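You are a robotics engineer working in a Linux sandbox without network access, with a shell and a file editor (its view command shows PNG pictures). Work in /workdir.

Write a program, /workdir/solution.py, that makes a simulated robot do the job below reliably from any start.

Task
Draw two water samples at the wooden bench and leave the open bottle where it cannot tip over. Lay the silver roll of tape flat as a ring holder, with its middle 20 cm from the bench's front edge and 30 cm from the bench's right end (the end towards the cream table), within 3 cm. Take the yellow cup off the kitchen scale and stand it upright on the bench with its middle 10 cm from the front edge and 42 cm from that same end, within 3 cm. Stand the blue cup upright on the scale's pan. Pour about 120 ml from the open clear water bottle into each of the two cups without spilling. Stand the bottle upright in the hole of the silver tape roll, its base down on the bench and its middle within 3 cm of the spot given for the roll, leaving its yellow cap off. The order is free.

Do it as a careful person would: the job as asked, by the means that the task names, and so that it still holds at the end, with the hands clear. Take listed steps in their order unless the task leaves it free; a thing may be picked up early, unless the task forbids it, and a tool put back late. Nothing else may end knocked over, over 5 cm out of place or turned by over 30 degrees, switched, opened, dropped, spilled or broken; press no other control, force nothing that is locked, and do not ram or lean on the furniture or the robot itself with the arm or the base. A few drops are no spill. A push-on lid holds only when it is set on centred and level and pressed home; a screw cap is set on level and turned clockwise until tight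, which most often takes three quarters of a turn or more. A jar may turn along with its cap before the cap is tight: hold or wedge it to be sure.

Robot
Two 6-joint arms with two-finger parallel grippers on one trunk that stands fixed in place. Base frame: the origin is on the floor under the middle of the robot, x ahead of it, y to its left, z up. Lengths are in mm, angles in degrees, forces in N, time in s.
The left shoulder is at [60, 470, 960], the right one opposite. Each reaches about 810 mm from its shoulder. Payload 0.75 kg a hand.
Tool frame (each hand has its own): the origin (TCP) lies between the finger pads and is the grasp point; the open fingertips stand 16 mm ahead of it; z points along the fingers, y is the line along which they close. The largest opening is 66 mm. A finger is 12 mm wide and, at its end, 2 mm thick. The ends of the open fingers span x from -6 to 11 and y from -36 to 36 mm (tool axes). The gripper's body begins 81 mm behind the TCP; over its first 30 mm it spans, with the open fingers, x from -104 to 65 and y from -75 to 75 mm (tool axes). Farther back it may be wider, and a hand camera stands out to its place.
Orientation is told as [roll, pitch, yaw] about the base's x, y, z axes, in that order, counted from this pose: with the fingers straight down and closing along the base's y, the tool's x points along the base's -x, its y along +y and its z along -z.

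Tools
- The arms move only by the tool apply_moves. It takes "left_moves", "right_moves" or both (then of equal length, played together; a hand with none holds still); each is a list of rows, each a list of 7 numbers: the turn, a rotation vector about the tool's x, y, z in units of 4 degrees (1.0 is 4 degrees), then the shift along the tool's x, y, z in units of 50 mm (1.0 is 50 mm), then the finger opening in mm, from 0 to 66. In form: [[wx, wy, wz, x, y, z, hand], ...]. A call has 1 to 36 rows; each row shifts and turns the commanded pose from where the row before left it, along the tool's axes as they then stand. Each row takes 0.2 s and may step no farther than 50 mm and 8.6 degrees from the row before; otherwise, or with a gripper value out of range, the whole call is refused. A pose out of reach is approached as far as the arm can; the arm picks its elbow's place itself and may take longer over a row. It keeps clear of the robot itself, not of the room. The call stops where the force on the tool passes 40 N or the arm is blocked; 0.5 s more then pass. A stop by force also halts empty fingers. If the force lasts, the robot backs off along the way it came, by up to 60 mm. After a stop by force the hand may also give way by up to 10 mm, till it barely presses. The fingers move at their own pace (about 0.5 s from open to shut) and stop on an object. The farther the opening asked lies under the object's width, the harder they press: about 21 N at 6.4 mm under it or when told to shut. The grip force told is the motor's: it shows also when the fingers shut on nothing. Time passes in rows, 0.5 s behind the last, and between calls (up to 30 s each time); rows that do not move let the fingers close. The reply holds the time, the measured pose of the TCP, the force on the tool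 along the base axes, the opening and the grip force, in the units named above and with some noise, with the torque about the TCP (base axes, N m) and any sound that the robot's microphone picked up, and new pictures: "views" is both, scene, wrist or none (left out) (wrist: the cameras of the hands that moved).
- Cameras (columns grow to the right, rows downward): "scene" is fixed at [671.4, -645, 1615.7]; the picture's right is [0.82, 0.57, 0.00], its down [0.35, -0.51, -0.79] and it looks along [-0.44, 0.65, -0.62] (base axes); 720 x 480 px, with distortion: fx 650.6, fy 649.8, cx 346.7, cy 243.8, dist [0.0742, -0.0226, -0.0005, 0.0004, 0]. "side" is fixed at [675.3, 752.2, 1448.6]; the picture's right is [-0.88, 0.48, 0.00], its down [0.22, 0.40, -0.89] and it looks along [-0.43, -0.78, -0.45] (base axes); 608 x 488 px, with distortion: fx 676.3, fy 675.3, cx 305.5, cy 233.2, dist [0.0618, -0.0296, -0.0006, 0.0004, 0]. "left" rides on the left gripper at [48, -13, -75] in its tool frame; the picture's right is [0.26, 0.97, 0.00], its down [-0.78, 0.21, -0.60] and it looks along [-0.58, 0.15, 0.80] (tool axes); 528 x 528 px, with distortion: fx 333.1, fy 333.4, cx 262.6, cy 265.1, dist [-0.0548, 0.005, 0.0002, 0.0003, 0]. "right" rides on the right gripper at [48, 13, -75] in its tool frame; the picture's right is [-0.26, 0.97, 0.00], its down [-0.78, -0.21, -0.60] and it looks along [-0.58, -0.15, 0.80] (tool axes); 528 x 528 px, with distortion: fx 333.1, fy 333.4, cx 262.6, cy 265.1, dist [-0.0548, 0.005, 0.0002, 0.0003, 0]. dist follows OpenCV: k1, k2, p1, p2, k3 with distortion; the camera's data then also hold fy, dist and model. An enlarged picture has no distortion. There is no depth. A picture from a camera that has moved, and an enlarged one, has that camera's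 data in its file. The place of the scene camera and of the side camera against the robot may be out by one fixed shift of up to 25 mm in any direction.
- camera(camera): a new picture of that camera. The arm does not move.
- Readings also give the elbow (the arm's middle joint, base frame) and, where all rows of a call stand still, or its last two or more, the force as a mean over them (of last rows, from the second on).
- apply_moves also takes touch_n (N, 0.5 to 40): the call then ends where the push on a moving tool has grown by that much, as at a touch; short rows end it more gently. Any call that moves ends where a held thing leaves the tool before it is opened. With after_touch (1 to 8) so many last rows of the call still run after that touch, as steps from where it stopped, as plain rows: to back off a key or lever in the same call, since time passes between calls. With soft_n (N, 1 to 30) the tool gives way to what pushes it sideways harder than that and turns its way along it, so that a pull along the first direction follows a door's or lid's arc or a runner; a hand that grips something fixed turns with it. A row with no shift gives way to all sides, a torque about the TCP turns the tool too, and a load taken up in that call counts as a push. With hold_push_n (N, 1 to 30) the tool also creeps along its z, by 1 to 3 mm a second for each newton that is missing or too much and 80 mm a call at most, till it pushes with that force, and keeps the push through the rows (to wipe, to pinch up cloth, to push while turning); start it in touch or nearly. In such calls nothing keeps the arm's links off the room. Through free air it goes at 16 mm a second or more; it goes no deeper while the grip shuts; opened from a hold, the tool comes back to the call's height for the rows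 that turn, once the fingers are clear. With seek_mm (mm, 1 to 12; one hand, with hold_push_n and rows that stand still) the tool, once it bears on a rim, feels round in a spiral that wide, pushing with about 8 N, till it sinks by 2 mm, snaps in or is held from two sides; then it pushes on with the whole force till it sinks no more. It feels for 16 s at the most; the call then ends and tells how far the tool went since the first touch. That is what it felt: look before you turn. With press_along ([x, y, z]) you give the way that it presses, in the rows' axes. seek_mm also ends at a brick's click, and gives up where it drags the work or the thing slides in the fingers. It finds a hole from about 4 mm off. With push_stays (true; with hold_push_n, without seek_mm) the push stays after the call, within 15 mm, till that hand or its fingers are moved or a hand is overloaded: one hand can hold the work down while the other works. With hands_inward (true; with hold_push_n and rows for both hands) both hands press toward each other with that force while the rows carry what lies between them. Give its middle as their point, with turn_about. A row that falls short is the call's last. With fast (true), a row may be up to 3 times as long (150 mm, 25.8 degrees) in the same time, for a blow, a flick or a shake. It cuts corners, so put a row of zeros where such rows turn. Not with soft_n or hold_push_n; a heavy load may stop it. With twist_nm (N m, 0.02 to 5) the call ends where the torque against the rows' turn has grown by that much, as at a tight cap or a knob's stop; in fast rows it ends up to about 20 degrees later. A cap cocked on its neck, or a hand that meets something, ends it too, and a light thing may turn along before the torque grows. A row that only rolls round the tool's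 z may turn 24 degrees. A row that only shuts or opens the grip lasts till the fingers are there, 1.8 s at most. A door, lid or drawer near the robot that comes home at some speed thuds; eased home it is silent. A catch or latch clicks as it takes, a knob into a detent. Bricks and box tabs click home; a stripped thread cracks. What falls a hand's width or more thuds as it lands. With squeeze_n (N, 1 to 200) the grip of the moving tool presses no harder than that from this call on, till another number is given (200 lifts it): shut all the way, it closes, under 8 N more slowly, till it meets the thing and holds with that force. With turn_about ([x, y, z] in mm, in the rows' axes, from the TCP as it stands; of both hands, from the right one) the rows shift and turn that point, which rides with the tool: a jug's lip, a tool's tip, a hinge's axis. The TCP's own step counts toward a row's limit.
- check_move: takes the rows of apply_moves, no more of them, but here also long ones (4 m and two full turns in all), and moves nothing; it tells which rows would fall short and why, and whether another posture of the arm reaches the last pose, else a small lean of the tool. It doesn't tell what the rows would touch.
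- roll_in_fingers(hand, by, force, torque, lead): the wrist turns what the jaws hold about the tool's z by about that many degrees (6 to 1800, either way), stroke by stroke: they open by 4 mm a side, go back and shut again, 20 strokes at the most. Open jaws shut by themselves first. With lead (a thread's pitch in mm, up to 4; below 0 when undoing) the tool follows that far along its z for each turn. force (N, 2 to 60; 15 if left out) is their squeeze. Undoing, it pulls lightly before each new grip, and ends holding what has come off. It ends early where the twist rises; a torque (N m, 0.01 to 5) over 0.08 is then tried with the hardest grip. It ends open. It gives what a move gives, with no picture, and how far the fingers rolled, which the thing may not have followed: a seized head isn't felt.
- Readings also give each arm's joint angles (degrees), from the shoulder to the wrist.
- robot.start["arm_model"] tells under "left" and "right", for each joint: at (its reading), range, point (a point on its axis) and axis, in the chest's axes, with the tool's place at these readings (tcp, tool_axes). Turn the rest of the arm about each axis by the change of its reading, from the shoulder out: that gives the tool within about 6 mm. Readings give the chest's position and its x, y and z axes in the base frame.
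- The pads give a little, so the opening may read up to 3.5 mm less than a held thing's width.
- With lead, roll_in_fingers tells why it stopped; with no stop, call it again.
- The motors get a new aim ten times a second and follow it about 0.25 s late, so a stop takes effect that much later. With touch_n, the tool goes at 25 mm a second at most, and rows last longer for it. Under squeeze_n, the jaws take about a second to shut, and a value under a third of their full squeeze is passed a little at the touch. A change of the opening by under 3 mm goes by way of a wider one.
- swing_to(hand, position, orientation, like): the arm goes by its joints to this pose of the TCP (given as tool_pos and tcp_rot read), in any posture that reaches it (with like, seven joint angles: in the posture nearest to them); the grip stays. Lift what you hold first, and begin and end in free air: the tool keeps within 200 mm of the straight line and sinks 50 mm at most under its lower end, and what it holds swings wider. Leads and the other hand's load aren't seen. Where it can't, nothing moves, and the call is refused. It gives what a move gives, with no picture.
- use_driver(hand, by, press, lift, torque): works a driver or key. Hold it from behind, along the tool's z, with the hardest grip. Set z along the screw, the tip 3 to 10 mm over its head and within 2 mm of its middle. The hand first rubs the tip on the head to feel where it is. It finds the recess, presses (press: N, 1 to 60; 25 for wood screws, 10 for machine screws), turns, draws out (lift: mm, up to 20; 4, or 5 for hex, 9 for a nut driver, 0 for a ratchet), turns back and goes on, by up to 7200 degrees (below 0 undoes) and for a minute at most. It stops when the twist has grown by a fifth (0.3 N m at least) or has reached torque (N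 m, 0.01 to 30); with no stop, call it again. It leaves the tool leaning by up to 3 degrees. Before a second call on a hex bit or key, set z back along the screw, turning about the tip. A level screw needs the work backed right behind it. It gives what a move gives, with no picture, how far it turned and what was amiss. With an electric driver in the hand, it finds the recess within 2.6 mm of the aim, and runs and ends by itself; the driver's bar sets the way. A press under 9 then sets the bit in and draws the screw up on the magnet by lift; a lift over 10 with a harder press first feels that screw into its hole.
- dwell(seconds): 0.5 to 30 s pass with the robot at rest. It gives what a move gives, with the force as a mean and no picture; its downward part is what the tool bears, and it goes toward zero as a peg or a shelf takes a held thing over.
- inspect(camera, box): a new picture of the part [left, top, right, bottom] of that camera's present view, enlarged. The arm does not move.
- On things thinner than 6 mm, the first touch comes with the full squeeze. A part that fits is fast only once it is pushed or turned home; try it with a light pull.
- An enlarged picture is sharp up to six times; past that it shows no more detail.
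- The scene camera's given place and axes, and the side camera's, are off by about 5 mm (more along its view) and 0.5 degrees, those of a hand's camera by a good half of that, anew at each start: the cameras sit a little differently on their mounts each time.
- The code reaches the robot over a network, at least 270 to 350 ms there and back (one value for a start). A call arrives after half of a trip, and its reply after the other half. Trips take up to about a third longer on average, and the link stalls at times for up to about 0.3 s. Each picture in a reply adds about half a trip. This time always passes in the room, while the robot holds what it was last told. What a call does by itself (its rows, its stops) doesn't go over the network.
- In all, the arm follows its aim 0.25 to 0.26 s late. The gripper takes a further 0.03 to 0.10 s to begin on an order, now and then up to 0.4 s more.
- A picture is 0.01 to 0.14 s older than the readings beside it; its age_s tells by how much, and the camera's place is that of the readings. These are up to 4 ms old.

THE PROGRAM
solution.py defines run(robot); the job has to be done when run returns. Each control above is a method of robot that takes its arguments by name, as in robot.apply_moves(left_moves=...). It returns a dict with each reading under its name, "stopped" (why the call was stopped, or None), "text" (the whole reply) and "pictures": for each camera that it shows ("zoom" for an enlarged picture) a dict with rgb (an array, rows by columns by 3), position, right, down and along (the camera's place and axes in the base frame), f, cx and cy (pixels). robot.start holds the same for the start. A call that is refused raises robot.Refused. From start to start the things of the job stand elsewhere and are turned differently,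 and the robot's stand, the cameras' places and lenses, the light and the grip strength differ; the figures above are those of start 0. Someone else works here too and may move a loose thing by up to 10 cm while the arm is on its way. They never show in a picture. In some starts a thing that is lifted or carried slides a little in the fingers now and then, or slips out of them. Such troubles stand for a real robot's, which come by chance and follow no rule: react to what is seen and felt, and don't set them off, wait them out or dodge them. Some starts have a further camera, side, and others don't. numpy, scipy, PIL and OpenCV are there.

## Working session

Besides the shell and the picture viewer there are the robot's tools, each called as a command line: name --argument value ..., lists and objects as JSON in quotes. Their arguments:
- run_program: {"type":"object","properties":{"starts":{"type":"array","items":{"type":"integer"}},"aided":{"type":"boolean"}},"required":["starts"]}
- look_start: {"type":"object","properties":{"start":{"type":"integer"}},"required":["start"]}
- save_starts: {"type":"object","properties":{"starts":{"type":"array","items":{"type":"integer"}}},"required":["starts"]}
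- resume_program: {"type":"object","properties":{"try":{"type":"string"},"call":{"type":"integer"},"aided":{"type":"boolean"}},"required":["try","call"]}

Start 0 reads:
time_s: 0.0
left_tool_pos: [300.3, 469.8, 1158.2]
left_tcp_rot: [0.1, 0.4, 0.1]
left_ft_force: [0.1, -0.7, 0.4]
left_wrist_torque: [0.0, -0.02, -0.01]
left_opening: 65.9
left_finger_force: 0.1
left_joint angles: [0.1, -19.3, 0.0, 90.8, -0.1, 108.9, 0.1]
left_elbow: [18.0, 471.2, 1262.4]
right_tool_pos: [300.5, -469.8, 1158.1]
right_tcp_rot: [0.0, 0.4, -0.1]
right_ft_force: [0.3, -0.3, 0.0]
right_wrist_torque: [-0.05, 0.04, -0.05]
right_opening: 65.7
right_finger_force: 0.1
right_joint angles: [0.1, -19.2, 0.0, 90.8, 0.0, 108.9, 0.1]
right_elbow: [13.1, -470.0, 1263.5]
chest position: [-0.0, -0.1, 960.1]
chest axes: [[1.0, 0.0, 0.0], [0.0, 1.0, 0.0], [0.0, 0.0, 1.0]]
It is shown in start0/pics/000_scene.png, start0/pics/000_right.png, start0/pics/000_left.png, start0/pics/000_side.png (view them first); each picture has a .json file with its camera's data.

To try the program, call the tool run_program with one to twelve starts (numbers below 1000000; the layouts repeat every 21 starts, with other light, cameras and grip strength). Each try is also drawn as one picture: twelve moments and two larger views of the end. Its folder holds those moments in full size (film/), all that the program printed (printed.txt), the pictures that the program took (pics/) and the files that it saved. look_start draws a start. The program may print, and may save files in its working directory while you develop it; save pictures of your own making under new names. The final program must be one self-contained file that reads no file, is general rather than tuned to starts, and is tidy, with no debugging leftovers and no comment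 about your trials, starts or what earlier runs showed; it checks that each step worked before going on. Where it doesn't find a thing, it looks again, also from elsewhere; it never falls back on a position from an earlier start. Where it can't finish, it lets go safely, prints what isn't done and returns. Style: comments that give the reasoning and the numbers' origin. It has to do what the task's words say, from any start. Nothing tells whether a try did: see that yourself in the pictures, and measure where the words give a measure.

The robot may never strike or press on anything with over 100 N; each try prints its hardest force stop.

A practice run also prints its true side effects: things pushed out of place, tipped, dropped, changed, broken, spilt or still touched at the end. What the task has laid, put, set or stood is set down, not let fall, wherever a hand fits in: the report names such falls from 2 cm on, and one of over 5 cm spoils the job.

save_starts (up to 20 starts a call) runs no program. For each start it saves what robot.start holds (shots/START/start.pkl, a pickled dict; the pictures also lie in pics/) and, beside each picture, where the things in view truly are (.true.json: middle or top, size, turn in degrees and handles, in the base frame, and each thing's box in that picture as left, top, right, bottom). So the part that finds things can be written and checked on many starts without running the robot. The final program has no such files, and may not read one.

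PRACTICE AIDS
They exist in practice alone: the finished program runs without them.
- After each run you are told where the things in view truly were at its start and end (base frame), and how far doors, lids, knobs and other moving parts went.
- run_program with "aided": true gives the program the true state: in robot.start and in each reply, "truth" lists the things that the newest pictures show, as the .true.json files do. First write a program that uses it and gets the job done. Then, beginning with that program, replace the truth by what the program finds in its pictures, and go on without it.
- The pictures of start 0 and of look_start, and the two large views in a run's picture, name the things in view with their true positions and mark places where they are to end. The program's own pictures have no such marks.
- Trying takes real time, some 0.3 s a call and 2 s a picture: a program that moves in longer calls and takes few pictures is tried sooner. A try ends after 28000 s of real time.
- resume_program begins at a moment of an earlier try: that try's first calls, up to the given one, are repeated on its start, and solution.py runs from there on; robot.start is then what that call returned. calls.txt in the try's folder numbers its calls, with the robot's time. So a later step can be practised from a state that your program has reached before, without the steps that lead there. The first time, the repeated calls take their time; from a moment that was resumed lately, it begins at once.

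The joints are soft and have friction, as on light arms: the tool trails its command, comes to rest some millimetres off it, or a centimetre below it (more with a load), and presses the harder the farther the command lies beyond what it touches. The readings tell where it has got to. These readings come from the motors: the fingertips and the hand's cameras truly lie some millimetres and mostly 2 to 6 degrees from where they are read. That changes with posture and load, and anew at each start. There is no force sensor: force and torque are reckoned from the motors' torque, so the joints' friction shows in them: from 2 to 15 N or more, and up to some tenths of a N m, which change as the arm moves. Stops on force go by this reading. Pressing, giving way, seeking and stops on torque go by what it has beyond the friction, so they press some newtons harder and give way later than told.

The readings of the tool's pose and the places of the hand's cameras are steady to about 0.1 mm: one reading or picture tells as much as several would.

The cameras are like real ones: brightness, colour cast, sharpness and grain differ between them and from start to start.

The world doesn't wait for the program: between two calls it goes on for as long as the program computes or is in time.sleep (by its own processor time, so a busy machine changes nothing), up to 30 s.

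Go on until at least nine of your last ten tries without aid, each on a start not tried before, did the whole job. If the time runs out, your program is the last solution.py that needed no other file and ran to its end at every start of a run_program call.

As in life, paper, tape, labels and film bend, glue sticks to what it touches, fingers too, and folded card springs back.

```bash
cd /workdir && ls -laR . | head -50 && nproc && free -g && python3 -c "import numpy, scipy, cv2, PIL; print(numpy.__version__, scipy.__version__, cv2.__version__, PIL.__version__)"; python3 --version
```

```text
.:
total 16
drwxr-xr-x  4 agent agent 4096 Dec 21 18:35 .
drwxr-xr-x 22 root  root  4096 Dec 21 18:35 ..
drwxr-xr-x  2 agent agent 4096 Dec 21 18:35 pics
drwxr-xr-x  3 agent agent 4096 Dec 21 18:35 start0

./pics:
total 8
drwxr-xr-x 2 agent agent 4096 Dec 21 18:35 .
drwxr-xr-x 4 agent agent 4096 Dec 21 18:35 ..

./start0:
total 12
drwxr-xr-x 3 agent agent 4096 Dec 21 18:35 .
drwxr-xr-x 4 agent agent 4096 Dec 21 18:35 ..
drwxr-xr-x 2 agent agent 4096 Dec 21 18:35 pics

./start0/pics:
total 1464
drwxr-xr-x 2 agent agent   4096 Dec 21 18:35 .
drwxr-xr-x 3 agent agent   4096 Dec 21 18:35 ..
-rw-r--r-- 1 agent agent    273 Jan  1  1970 000_left.json
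-rw-r--r-- 1 agent agent 328842 Jan  1  1970 000_left.png
-rw-r--r-- 1 agent agent    273 Jan  1  1970 000_right.json
-rw-r--r-- 1 agent agent 312734 Jan  1  1970 000_right.png
-rw-r--r-- 1 agent agent    275 Jan  1  1970 000_scene.json
-rw-r--r-- 1 agent agent 431928 Jan  1  1970 000_scene.png
-rw-r--r-- 1 agent agent    274 Jan  1  1970 000_side.json
-rw-r--r-- 1 agent agent 392304 Jan  1  1970 000_side.png
2
               total        used        free      shared  buff/cache   available
Mem:               3           0           3           0           0           3
Swap:              0           0           0
2.3.5 1.16.1 4.12.0 12.3.0
Python 3.13.15
```

View /workdir/start0/pics/000_scene.png

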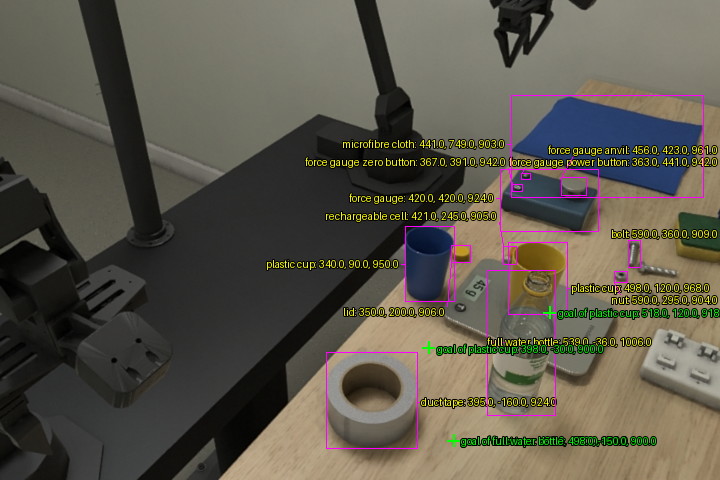

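View /workdir/start0/pics/000_right.png

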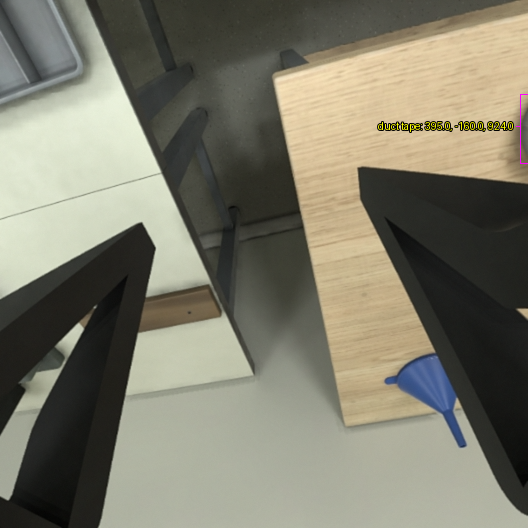

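View /workdir/start0/pics/000_left.png

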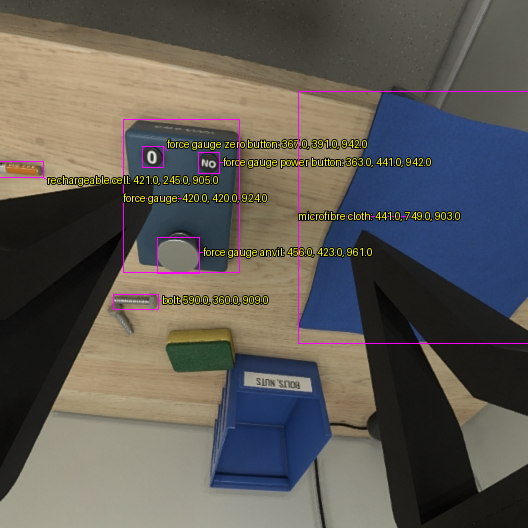

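View /workdir/start0/pics/000_side.png

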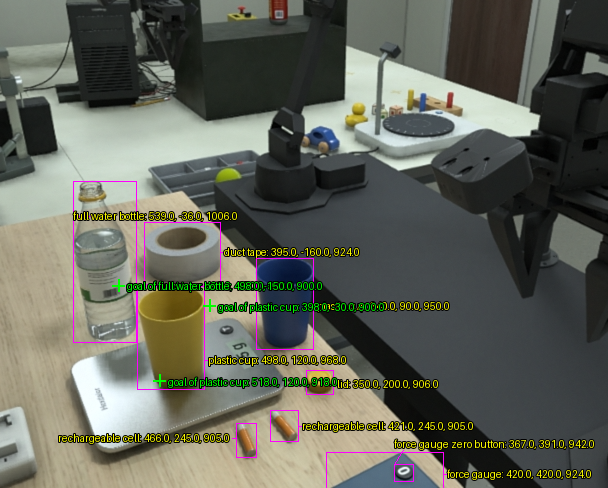

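save_starts --starts '[0,1,2,3,4,5,6,7,8,9,10,11,12,13,14,15,16,17,18,19]'

```text
shots/0: start.pkl, pics/000_scene.true.json, pics/000_right.true.json, pics/000_left.true.json, pics/000_side.true.json
shots/1: start.pkl, pics/000_scene.true.json, pics/000_right.true.json, pics/000_left.true.json, pics/000_side.true.json
shots/2: start.pkl, pics/000_scene.true.json, pics/000_right.true.json, pics/000_left.true.json, pics/000_side.true.json
shots/3: start.pkl, pics/000_scene.true.json, pics/000_right.true.json, pics/000_left.true.json, pics/000_side.true.json
shots/4: start.pkl, pics/000_scene.true.json, pics/000_right.true.json, pics/000_left.true.json, pics/000_side.true.json
shots/5: start.pkl, pics/000_scene.true.json, pics/000_right.true.json, pics/000_left.true.json, pics/000_side.true.json
shots/6: start.pkl, pics/000_scene.true.json, pics/000_right.true.json, pics/000_left.true.json, pics/000_side.true.json
shots/7: start.pkl, pics/000_scene.true.json, pics/000_right.true.json, pics/000_left.true.json, pics/000_side.true.json
shots/8: start.pkl, pics/000_scene.true.json, pics/000_right.true.json, pics/000_left.true.json, pics/000_side.true.json
shots/9: start.pkl, pics/000_scene.true.json, pics/000_right.true.json, pics/000_left.true.json, pics/000_side.true.json
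shots/10: start.pkl, pics/000_scene.true.json, pics/000_right.true.json, pics/000_left.true.json, pics/000_side.true.json
shots/11: start.pkl, pics/000_scene.true.json, pics/000_right.true.json, pics/000_left.true.json, pics/000_side.true.json
shots/12: start.pkl, pics/000_scene.true.json, pics/000_right.true.json, pics/000_left.true.json, pics/000_side.true.json
shots/13: start.pkl, pics/000_scene.true.json, pics/000_right.true.json, pics/000_left.true.json, pics/000_side.true.json
shots/14: start.pkl, pics/000_scene.true.json, pics/000_right.true.json, pics/000_left.true.json, pics/000_side.true.json
shots/15: start.pkl, pics/000_scene.true.json, pics/000_right.true.json, pics/000_left.true.json, pics/000_side.true.json
shots/16: start.pkl, pics/000_scene.true.json, pics/000_right.true.json, pics/000_left.true.json, pics/000_side.true.json
shots/17: start.pkl, pics/000_scene.true.json, pics/000_right.true.json, pics/000_left.true.json, pics/000_side.true.json
shots/18: start.pkl, pics/000_scene.true.json, pics/000_right.true.json, pics/000_left.true.json, pics/000_side.true.json
shots/19: start.pkl, pics/000_scene.true.json, pics/000_right.true.json, pics/000_left.true.json, pics/000_side.true.json
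```

```bash
cd /workdir && cat start0/pics/*.json; ls -R shots | head -40
```

```text
{"position": [252.7, 456.4, 1233.2], "right": [-0.2588, 0.9659, 0.0036], "down": [0.7784, 0.2064, 0.5929], "along": [0.5719, 0.1563, -0.8052], "f": 333.1, "cx": 262.6, "cy": 265.1, "fy": 333.4, "dist": [-0.0548, 0.005, 0.0002, 0.0003, 0], "model": "radial", "age_s": 0.023}{"position": [252.4, -457.6, 1231.9], "right": [0.257, 0.9664, -0.001], "down": [0.7789, -0.2065, 0.5922], "along": [0.5721, -0.153, -0.8058], "f": 333.1, "cx": 262.6, "cy": 265.1, "fy": 333.4, "dist": [-0.0548, 0.005, 0.0002, 0.0003, 0], "model": "radial", "age_s": 0.046}{"position": [671.4, -645.0, 1615.7], "right": [0.8246, 0.5657, 0.0], "down": [0.3501, -0.5104, -0.7854], "along": [-0.4443, 0.6477, -0.6189], "f": 650.6, "cx": 346.7, "cy": 243.8, "fy": 649.8, "dist": [0.0742, -0.0226, -0.0005, 0.0004, 0], "model": "radial", "age_s": 0.064}{"position": [675.3, 752.2, 1448.6], "right": [-0.8786, 0.4776, 0.0], "down": [0.2159, 0.3971, -0.892], "along": [-0.4261, -0.7837, -0.4519], "f": 676.3, "cx": 305.5, "cy": 233.2, "fy": 675.3, "dist": [0.0618, -0.0296, -0.0006, 0.0004, 0], "model": "radial", "age_s": 0.053}shots:
0
1
10
11
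12
13
14
15
16
17
18
19
2
3
4
5
6
7
8
9

shots/0:
pics
start.pkl

shots/0/pics:
000_left.json
000_left.png
000_left.true.json
000_right.json
000_right.png
000_right.true.json
000_scene.json
000_scene.png
000_scene.true.json
000_side.json
000_side.png
000_side.true.json
```

save_starts --starts '[20,21,22,23,24,25,26,27,28,29,30,31,32,33,34,35,36,37,38,39]'

```text
shots/20: start.pkl, pics/000_scene.true.json, pics/000_right.true.json, pics/000_left.true.json, pics/000_side.true.json
shots/21: start.pkl, pics/000_scene.true.json, pics/000_right.true.json, pics/000_left.true.json, pics/000_side.true.json
shots/22: start.pkl, pics/000_scene.true.json, pics/000_right.true.json, pics/000_left.true.json, pics/000_side.true.json
shots/23: start.pkl, pics/000_scene.true.json, pics/000_right.true.json, pics/000_left.true.json, pics/000_side.true.json
shots/24: start.pkl, pics/000_scene.true.json, pics/000_right.true.json, pics/000_left.true.json, pics/000_side.true.json
shots/25: start.pkl, pics/000_scene.true.json, pics/000_right.true.json, pics/000_left.true.json, pics/000_side.true.json
shots/26: start.pkl, pics/000_scene.true.json, pics/000_right.true.json, pics/000_left.true.json, pics/000_side.true.json
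shots/27: start.pkl, pics/000_scene.true.json, pics/000_right.true.json, pics/000_left.true.json, pics/000_side.true.json
shots/28: start.pkl, pics/000_scene.true.json, pics/000_right.true.json, pics/000_left.true.json, pics/000_side.true.json
shots/29: start.pkl, pics/000_scene.true.json, pics/000_right.true.json, pics/000_left.true.json, pics/000_side.true.json
shots/30: start.pkl, pics/000_scene.true.json, pics/000_right.true.json, pics/000_left.true.json, pics/000_side.true.json
shots/31: start.pkl, pics/000_scene.true.json, pics/000_right.true.json, pics/000_left.true.json, pics/000_side.true.json
shots/32: start.pkl, pics/000_scene.true.json, pics/000_right.true.json, pics/000_left.true.json, pics/000_side.true.json
shots/33: start.pkl, pics/000_scene.true.json, pics/000_right.true.json, pics/000_left.true.json, pics/000_side.true.json
shots/34: start.pkl, pics/000_scene.true.json, pics/000_right.true.json, pics/000_left.true.json, pics/000_side.true.json
shots/35: start.pkl, pics/000_scene.true.json, pics/000_right.true.json, pics/000_left.true.json, pics/000_side.true.json
shots/36: start.pkl, pics/000_scene.true.json, pics/000_right.true.json, pics/000_left.true.json, pics/000_side.true.json
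shots/37: start.pkl, pics/000_scene.true.json, pics/000_right.true.json, pics/000_left.true.json, pics/000_side.true.json
shots/38: start.pkl, pics/000_scene.true.json, pics/000_right.true.json, pics/000_left.true.json, pics/000_side.true.json
shots/39: start.pkl, pics/000_scene.true.json, pics/000_right.true.json, pics/000_left.true.json, pics/000_side.true.json
```

```bash
cd /workdir && cat shots/0/pics/000_scene.true.json; echo; cat shots/0/pics/000_right.true.json; echo; python3 -c "
import pickle
s=pickle.load(open('shots/0/start.pkl','rb'))
for k,v in s.items():
    if k=='pictures':
        for c,p in v.items(): print(c,{a:(b if a!='rgb' else b.shape) for a,b in p.items()})
    else: print(k,':',v)
"
```

```text
{"time_s": 0.0, "things": [{"name": "duct tape", "centre": [395.0, -160.0, 924.0], "size": [115.0, 115.0, 48.0], "yaw": -2.0, "tilt": 0, "foot_top_z": [900.0, 948.0], "box": [326, 352, 417, 448]}, {"name": "side bench top", "top": [623.0, 300.0, 900.0], "size": [1488.0, 638.0], "yaw": -90.0}, {"name": "plastic cup", "centre": [498.0, 120.0, 968.0], "size": [74.0, 72.0, 100.0], "yaw": -90.0, "tilt": 0, "foot_top_z": [918.0, 1018.0], "box": [508, 242, 567, 314]}, {"name": "plastic cup", "centre": [340.0, 90.0, 950.0], "size": [74.0, 72.0, 100.0], "yaw": -90.0, "tilt": 0, "foot_top_z": [900.0, 1000.0], "box": [405, 226, 454, 301]}, {"name": "kitchen scale pan", "top": [518.0, 120.0, 918.0], "size": [146.0, 140.0], "yaw": -90.0}, {"name": "full water bottle", "centre": [539.0, -36.0, 1006.0], "size": [64.0, 64.0, 213.0], "yaw": 60.0, "tilt": 0, "foot_top_z": [900.0, 1113.0], "box": [487, 270, 555, 415]}, {"name": "force gauge power button", "centre": [363.0, 441.0, 942.0], "handles": [[363.0, 441.0, 945.0]], "moves": "slides", "axis": [0.0, 0.0, -1.0], "now":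 -0.0, "shut_open": [0.0, 2.0], "box": [521, 173, 530, 179]}, {"name": "force gauge zero button", "centre": [367.0, 391.0, 942.0], "handles": [[367.0, 391.0, 945.0]], "moves": "slides", "axis": [0.0, 0.0, -1.0], "now": -0.0, "shut_open": [0.0, 2.0], "box": [512, 184, 522, 191]}, {"name": "force gauge anvil", "centre": [456.0, 423.0, 961.0], "handles": [[456.0, 423.0, 967.0]], "moves": "slides", "axis": [0.0, 0.0, -1.0], "now": -0.0, "shut_open": [0.0, 12.0], "box": [561, 177, 586, 195]}, {"name": "force gauge", "centre": [420.0, 420.0, 924.0], "size": [100.0, 150.0, 48.0], "yaw": -86.0, "tilt": 0, "foot_top_z": [900.0, 948.0], "box": [500, 169, 598, 231]}, {"name": "rechargeable cell", "centre": [421.0, 245.0, 905.0], "size": [44.0, 10.0, 10.0], "yaw": -86.0, "tilt": 11, "foot_top_z": [899.0, 911.0], "box": [503, 246, 516, 264]}, {"name": "lid", "centre": [350.0, 200.0, 906.0], "size": [32.0, 32.0, 13.0], "yaw": -90.0, "tilt": 0, "foot_top_z": [900.0, 913.0], "box": [451, 245, 470, 262]}, {"name": "rechargeable cell", "centre": [466.0, 245.0, 905.0], "size": [44.0, 10.0, 10.0], "yaw": -97.0, "tilt": 11, "foot_top_z": [899.0, 911.0]}, {"name": "bolt", "centre": [590.0, 360.0, 909.0], "size": [58.0, 20.0, 17.0], "yaw": -80.0, "tilt": 0, "foot_top_z": [900.0, 917.0], "box": [628, 240, 640, 267]}, {"name": "microfibre cloth", "centre": [441.0, 749.0, 903.0], "corners": [[605.0, 595.0, 903.0], [590.0, 918.0, 905.0], [271.0, 909.0, 887.0], [282.0, 587.0, 904.0]], "top_z": 906.0, "box": [511, 95, 703, 197]}, {"name": "nut", "centre": [590.0, 295.0, 904.0], "size": [19.0, 16.0, 8.0], "yaw": -30.0, "tilt": 0, "foot_top_z": [900.0, 908.0], "box": [614, 271, 627, 282]}]}
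{"time_s": 0.0, "things": [{"name": "duct tape", "centre": [395.0, -160.0, 924.0], "size": [115.0, 115.0, 48.0], "yaw": -2.0, "tilt": 0, "foot_top_z": [900.0, 948.0], "box": [520, 94, 537, 163]}, {"name": "side bench top", "top": [623.0, 300.0, 900.0], "size": [1488.0, 638.0], "yaw": -90.0}, {"name": "plastic cup", "centre": [498.0, 120.0, 968.0], "size": [74.0, 72.0, 100.0], "yaw": -90.0, "tilt": 0, "foot_top_z": [918.0, 1018.0]}, {"name": "plastic cup", "centre": [340.0, 90.0, 950.0], "size": [74.0, 72.0, 100.0], "yaw": -90.0, "tilt": 0, "foot_top_z": [900.0, 1000.0]}, {"name": "kitchen scale pan", "top": [518.0, 120.0, 918.0], "size": [146.0, 140.0], "yaw": -90.0}, {"name": "full water bottle", "centre": [539.0, -36.0, 1006.0], "size": [64.0, 64.0, 213.0], "yaw": 60.0, "tilt": 0, "foot_top_z": [900.0, 1113.0]}, {"name": "force gauge power button", "centre": [363.0, 441.0, 942.0], "handles": [[363.0, 441.0, 945.0]], "moves": "slides", "axis": [0.0, 0.0, -1.0], "now": -0.0, "shut_open": [0.0, 2.0]}, {"name": "force gauge zero button", "centre": [367.0, 391.0, 942.0], "handles": [[367.0, 391.0, 945.0]], "moves": "slides", "axis": [0.0, 0.0, -1.0], "now": -0.0, "shut_open": [0.0, 2.0]}, {"name": "force gauge anvil", "centre": [456.0, 423.0, 961.0], "handles": [[456.0, 423.0, 967.0]], "moves": "slides", "axis": [0.0, 0.0, -1.0], "now": -0.0, "shut_open": [0.0, 12.0]}, {"name": "force gauge", "centre": [420.0, 420.0, 924.0], "size": [100.0, 150.0, 48.0], "yaw": -86.0, "tilt": 0, "foot_top_z": [900.0, 948.0]}, {"name": "rechargeable cell", "centre": [421.0, 245.0, 905.0], "size": [44.0, 10.0, 10.0], "yaw": -86.0, "tilt": 11, "foot_top_z": [899.0, 911.0]}, {"name": "lid", "centre": [350.0, 200.0, 906.0], "size": [32.0, 32.0, 13.0], "yaw": -90.0, "tilt": 0, "foot_top_z": [900.0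, 913.0]}, {"name": "rechargeable cell", "centre": [466.0, 245.0, 905.0], "size": [44.0, 10.0, 10.0], "yaw": -97.0, "tilt": 11, "foot_top_z": [899.0, 911.0]}, {"name": "bolt", "centre": [590.0, 360.0, 909.0], "size": [58.0, 20.0, 17.0], "yaw": -80.0, "tilt": 0, "foot_top_z": [900.0, 917.0]}, {"name": "microfibre cloth", "centre": [441.0, 749.0, 903.0], "corners": [[605.0, 595.0, 903.0], [590.0, 918.0, 905.0], [271.0, 909.0, 887.0], [282.0, 587.0, 904.0]], "top_z": 906.0}, {"name": "nut", "centre": [590.0, 295.0, 904.0], "size": [19.0, 16.0, 8.0], "yaw": -30.0, "tilt": 0, "foot_top_z": [900.0, 908.0]}]}
stopped : None
text : time_s: 0.0
left_tool_pos: [300.3, 469.8, 1158.2]
left_tcp_rot: [0.1, 0.4, 0.1]
left_ft_force: [0.1, -0.7, 0.4]
left_wrist_torque: [0.0, -0.02, -0.01]
left_opening: 65.9
left_finger_force: 0.1
left_joint angles: [0.1, -19.3, 0.0, 90.8, -0.1, 108.9, 0.1]
left_elbow: [18.0, 471.2, 1262.4]
right_tool_pos: [300.5, -469.8, 1158.1]
right_tcp_rot: [0.0, 0.4, -0.1]
right_ft_force: [0.3, -0.3, 0.0]
right_wrist_torque: [-0.05, 0.04, -0.05]
right_opening: 65.7
right_finger_force: 0.1
right_joint angles: [0.1, -19.2, 0.0, 90.8, 0.0, 108.9, 0.1]
right_elbow: [13.1, -470.0, 1263.5]
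chest position: [-0.0, -0.1, 960.1]
chest axes: [[1.0, 0.0, 0.0], [0.0, 1.0, 0.0], [0.0, 0.0, 1.0]]
time_s : 0.0
left_tool_pos : [300.3, 469.8, 1158.2]
left_tcp_rot : [0.1, 0.4, 0.1]
left_ft_force : [0.1, -0.7, 0.4]
left_wrist_torque : [0.0, -0.02, -0.01]
left_opening : 65.9
left_finger_force : 0.1
left_joint angles : [0.1, -19.3, 0.0, 90.8, -0.1, 108.9, 0.1]
left_elbow : [18.0, 471.2, 1262.4]
right_tool_pos : [300.5, -469.8, 1158.1]
right_tcp_rot : [0.0, 0.4, -0.1]
right_ft_force : [0.3, -0.3, 0.0]
right_wrist_torque : [-0.05, 0.04, -0.05]
right_opening : 65.7
right_finger_force : 0.1
right_joint angles : [0.1, -19.2, 0.0, 90.8, 0.0, 108.9, 0.1]
right_elbow : [13.1, -470.0, 1263.5]
chest position : [-0.0, -0.1, 960.1]
chest axes : [[1.0, 0.0, 0.0], [0.0, 1.0, 0.0], [0.0, 0.0, 1.0]]
scene {'position': array([ 671.4, -645. , 1615.7]), 'right': array([0.8246, 0.5657, 0.    ]), 'down': array([ 0.3501, -0.5104, -0.7854]), 'along': array([-0.4443,  0.6477, -0.6189]), 'f': 650.6, 'cx': 346.7, 'cy': 243.8, 'fy': 649.8, 'dist': array([ 0.0742, -0.0226, -0.0005,  0.0004,  0.    ]), 'model': 'radial', 'age_s': 0.064, 'rgb': (480, 720, 3)}
right {'position': array([ 252.4, -457.6, 1231.9]), 'right': array([ 0.257 ,  0.9664, -0.001 ]), 'down': array([ 0.7789, -0.2065,  0.5922]), 'along': array([ 0.5721, -0.153 , -0.8058]), 'f': 333.1, 'cx': 262.6, 'cy': 265.1, 'fy': 333.4, 'dist': array([-0.0548,  0.005 ,  0.0002,  0.0003,  0.    ]), 'model': 'radial', 'age_s': 0.046, 'rgb': (528, 528, 3)}
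left {'position': array([ 252.7,  456.4, 1233.2]), 'right': array([-0.2588,  0.9659,  0.0036]), 'down': array([0.7784, 0.2064, 0.5929]), 'along': array([ 0.5719,  0.1563, -0.8052]), 'f': 333.1, 'cx': 262.6, 'cy': 265.1, 'fy': 333.4, 'dist': array([-0.0548,  0.005 ,  0.0002,  0.0003,  0.    ]), 'model': 'radial', 'age_s': 0.023, 'rgb': (528, 528, 3)}
side {'position': array([ 675.3,  752.2, 1448.6]), 'right': array([-0.8786,  0.4776,  0.    ]), 'down': array([ 0.2159,  0.3971, -0.892 ]), 'along': array([-0.4261, -0.7837, -0.4519]), 'f': 676.3, 'cx': 305.5, 'cy': 233.2, 'fy': 675.3, 'dist': array([ 0.0618, -0.0296, -0.0006,  0.0004,  0.    ]), 'model': 'radial', 'age_s': 0.053, 'rgb': (488, 608, 3)}
arm_model : {'left': {'at': [0.09, -19.3, 0.0, 90.81, -0.09, 108.89, 0.12], 'range': [[-175.0, 175.0], [-104.0, 70.0], [0.0, 0.0], [2.0, 178.0], [-175.0, 175.0], [-105.0, 126.0], [-175.0, 175.0]], 'point': [[60.0, 470.0, -48.0], [60.0, 470.0, 0.0], [60.0, 470.0, 0.0], [17.1, 470.1, 302.8], [206.7, 469.8, 366.2], [301.6, 469.6, 397.9], [300.8, 469.8, 293.2]], 'axis': [[0.0, 0.0, -1.0], [0.0016, 1.0, 0.0], [0.0, 0.0, 0.0], [0.0016, 1.0, 0.0], [-0.9484, 0.0016, -0.317], [0.0011, 1.0, 0.0015], [0.0071, -0.0015, 1.0]], 'slides': [False, False, False, False, False, False, False], 'tcp': [300.2, 469.9, 198.2], 'tool_axes': [[-1.0, -0.0017, 0.0063], [-0.0017, 1.0, 0.0015], [-0.0063, 0.0015, -1.0]]}, 'right': {'at': [0.06, -19.25, 0.0, 90.8, -0.03, 108.85, 0.13], 'range': [[-175.0, 175.0], [-104.0, 70.0], [0.0, 0.0], [2.0, 178.0], [-175.0, 175.0], [-105.0, 126.0], [-175.0, 175.0]], 'point': [[60.0, -470.0, -48.1], [60.0, -470.0, 0.0], [60.0, -470.0, 0.0], [17.3, -470.0, 302.9], [207.0, -469.8, 366.2], [301.9, -469.7, 397.8], [301.2, -469.8, 293.1]], 'axis': [[0.0, 0.0, 1.0], [-0.0011, 1.0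, 0.0], [0.0, 0.0, 0.0], [-0.0011, 1.0, 0.0], [0.9486, 0.001, 0.3165], [-0.0009, 1.0, -0.0005], [-0.007, -0.0005, -1.0]], 'slides': [False, False, False, False, False, False, False], 'tcp': [300.6, -469.8, 198.1], 'tool_axes': [[-1.0, 0.0021, 0.0062], [0.0021, 1.0, -0.0005], [-0.0062, -0.0005, -1.0]]}}
```

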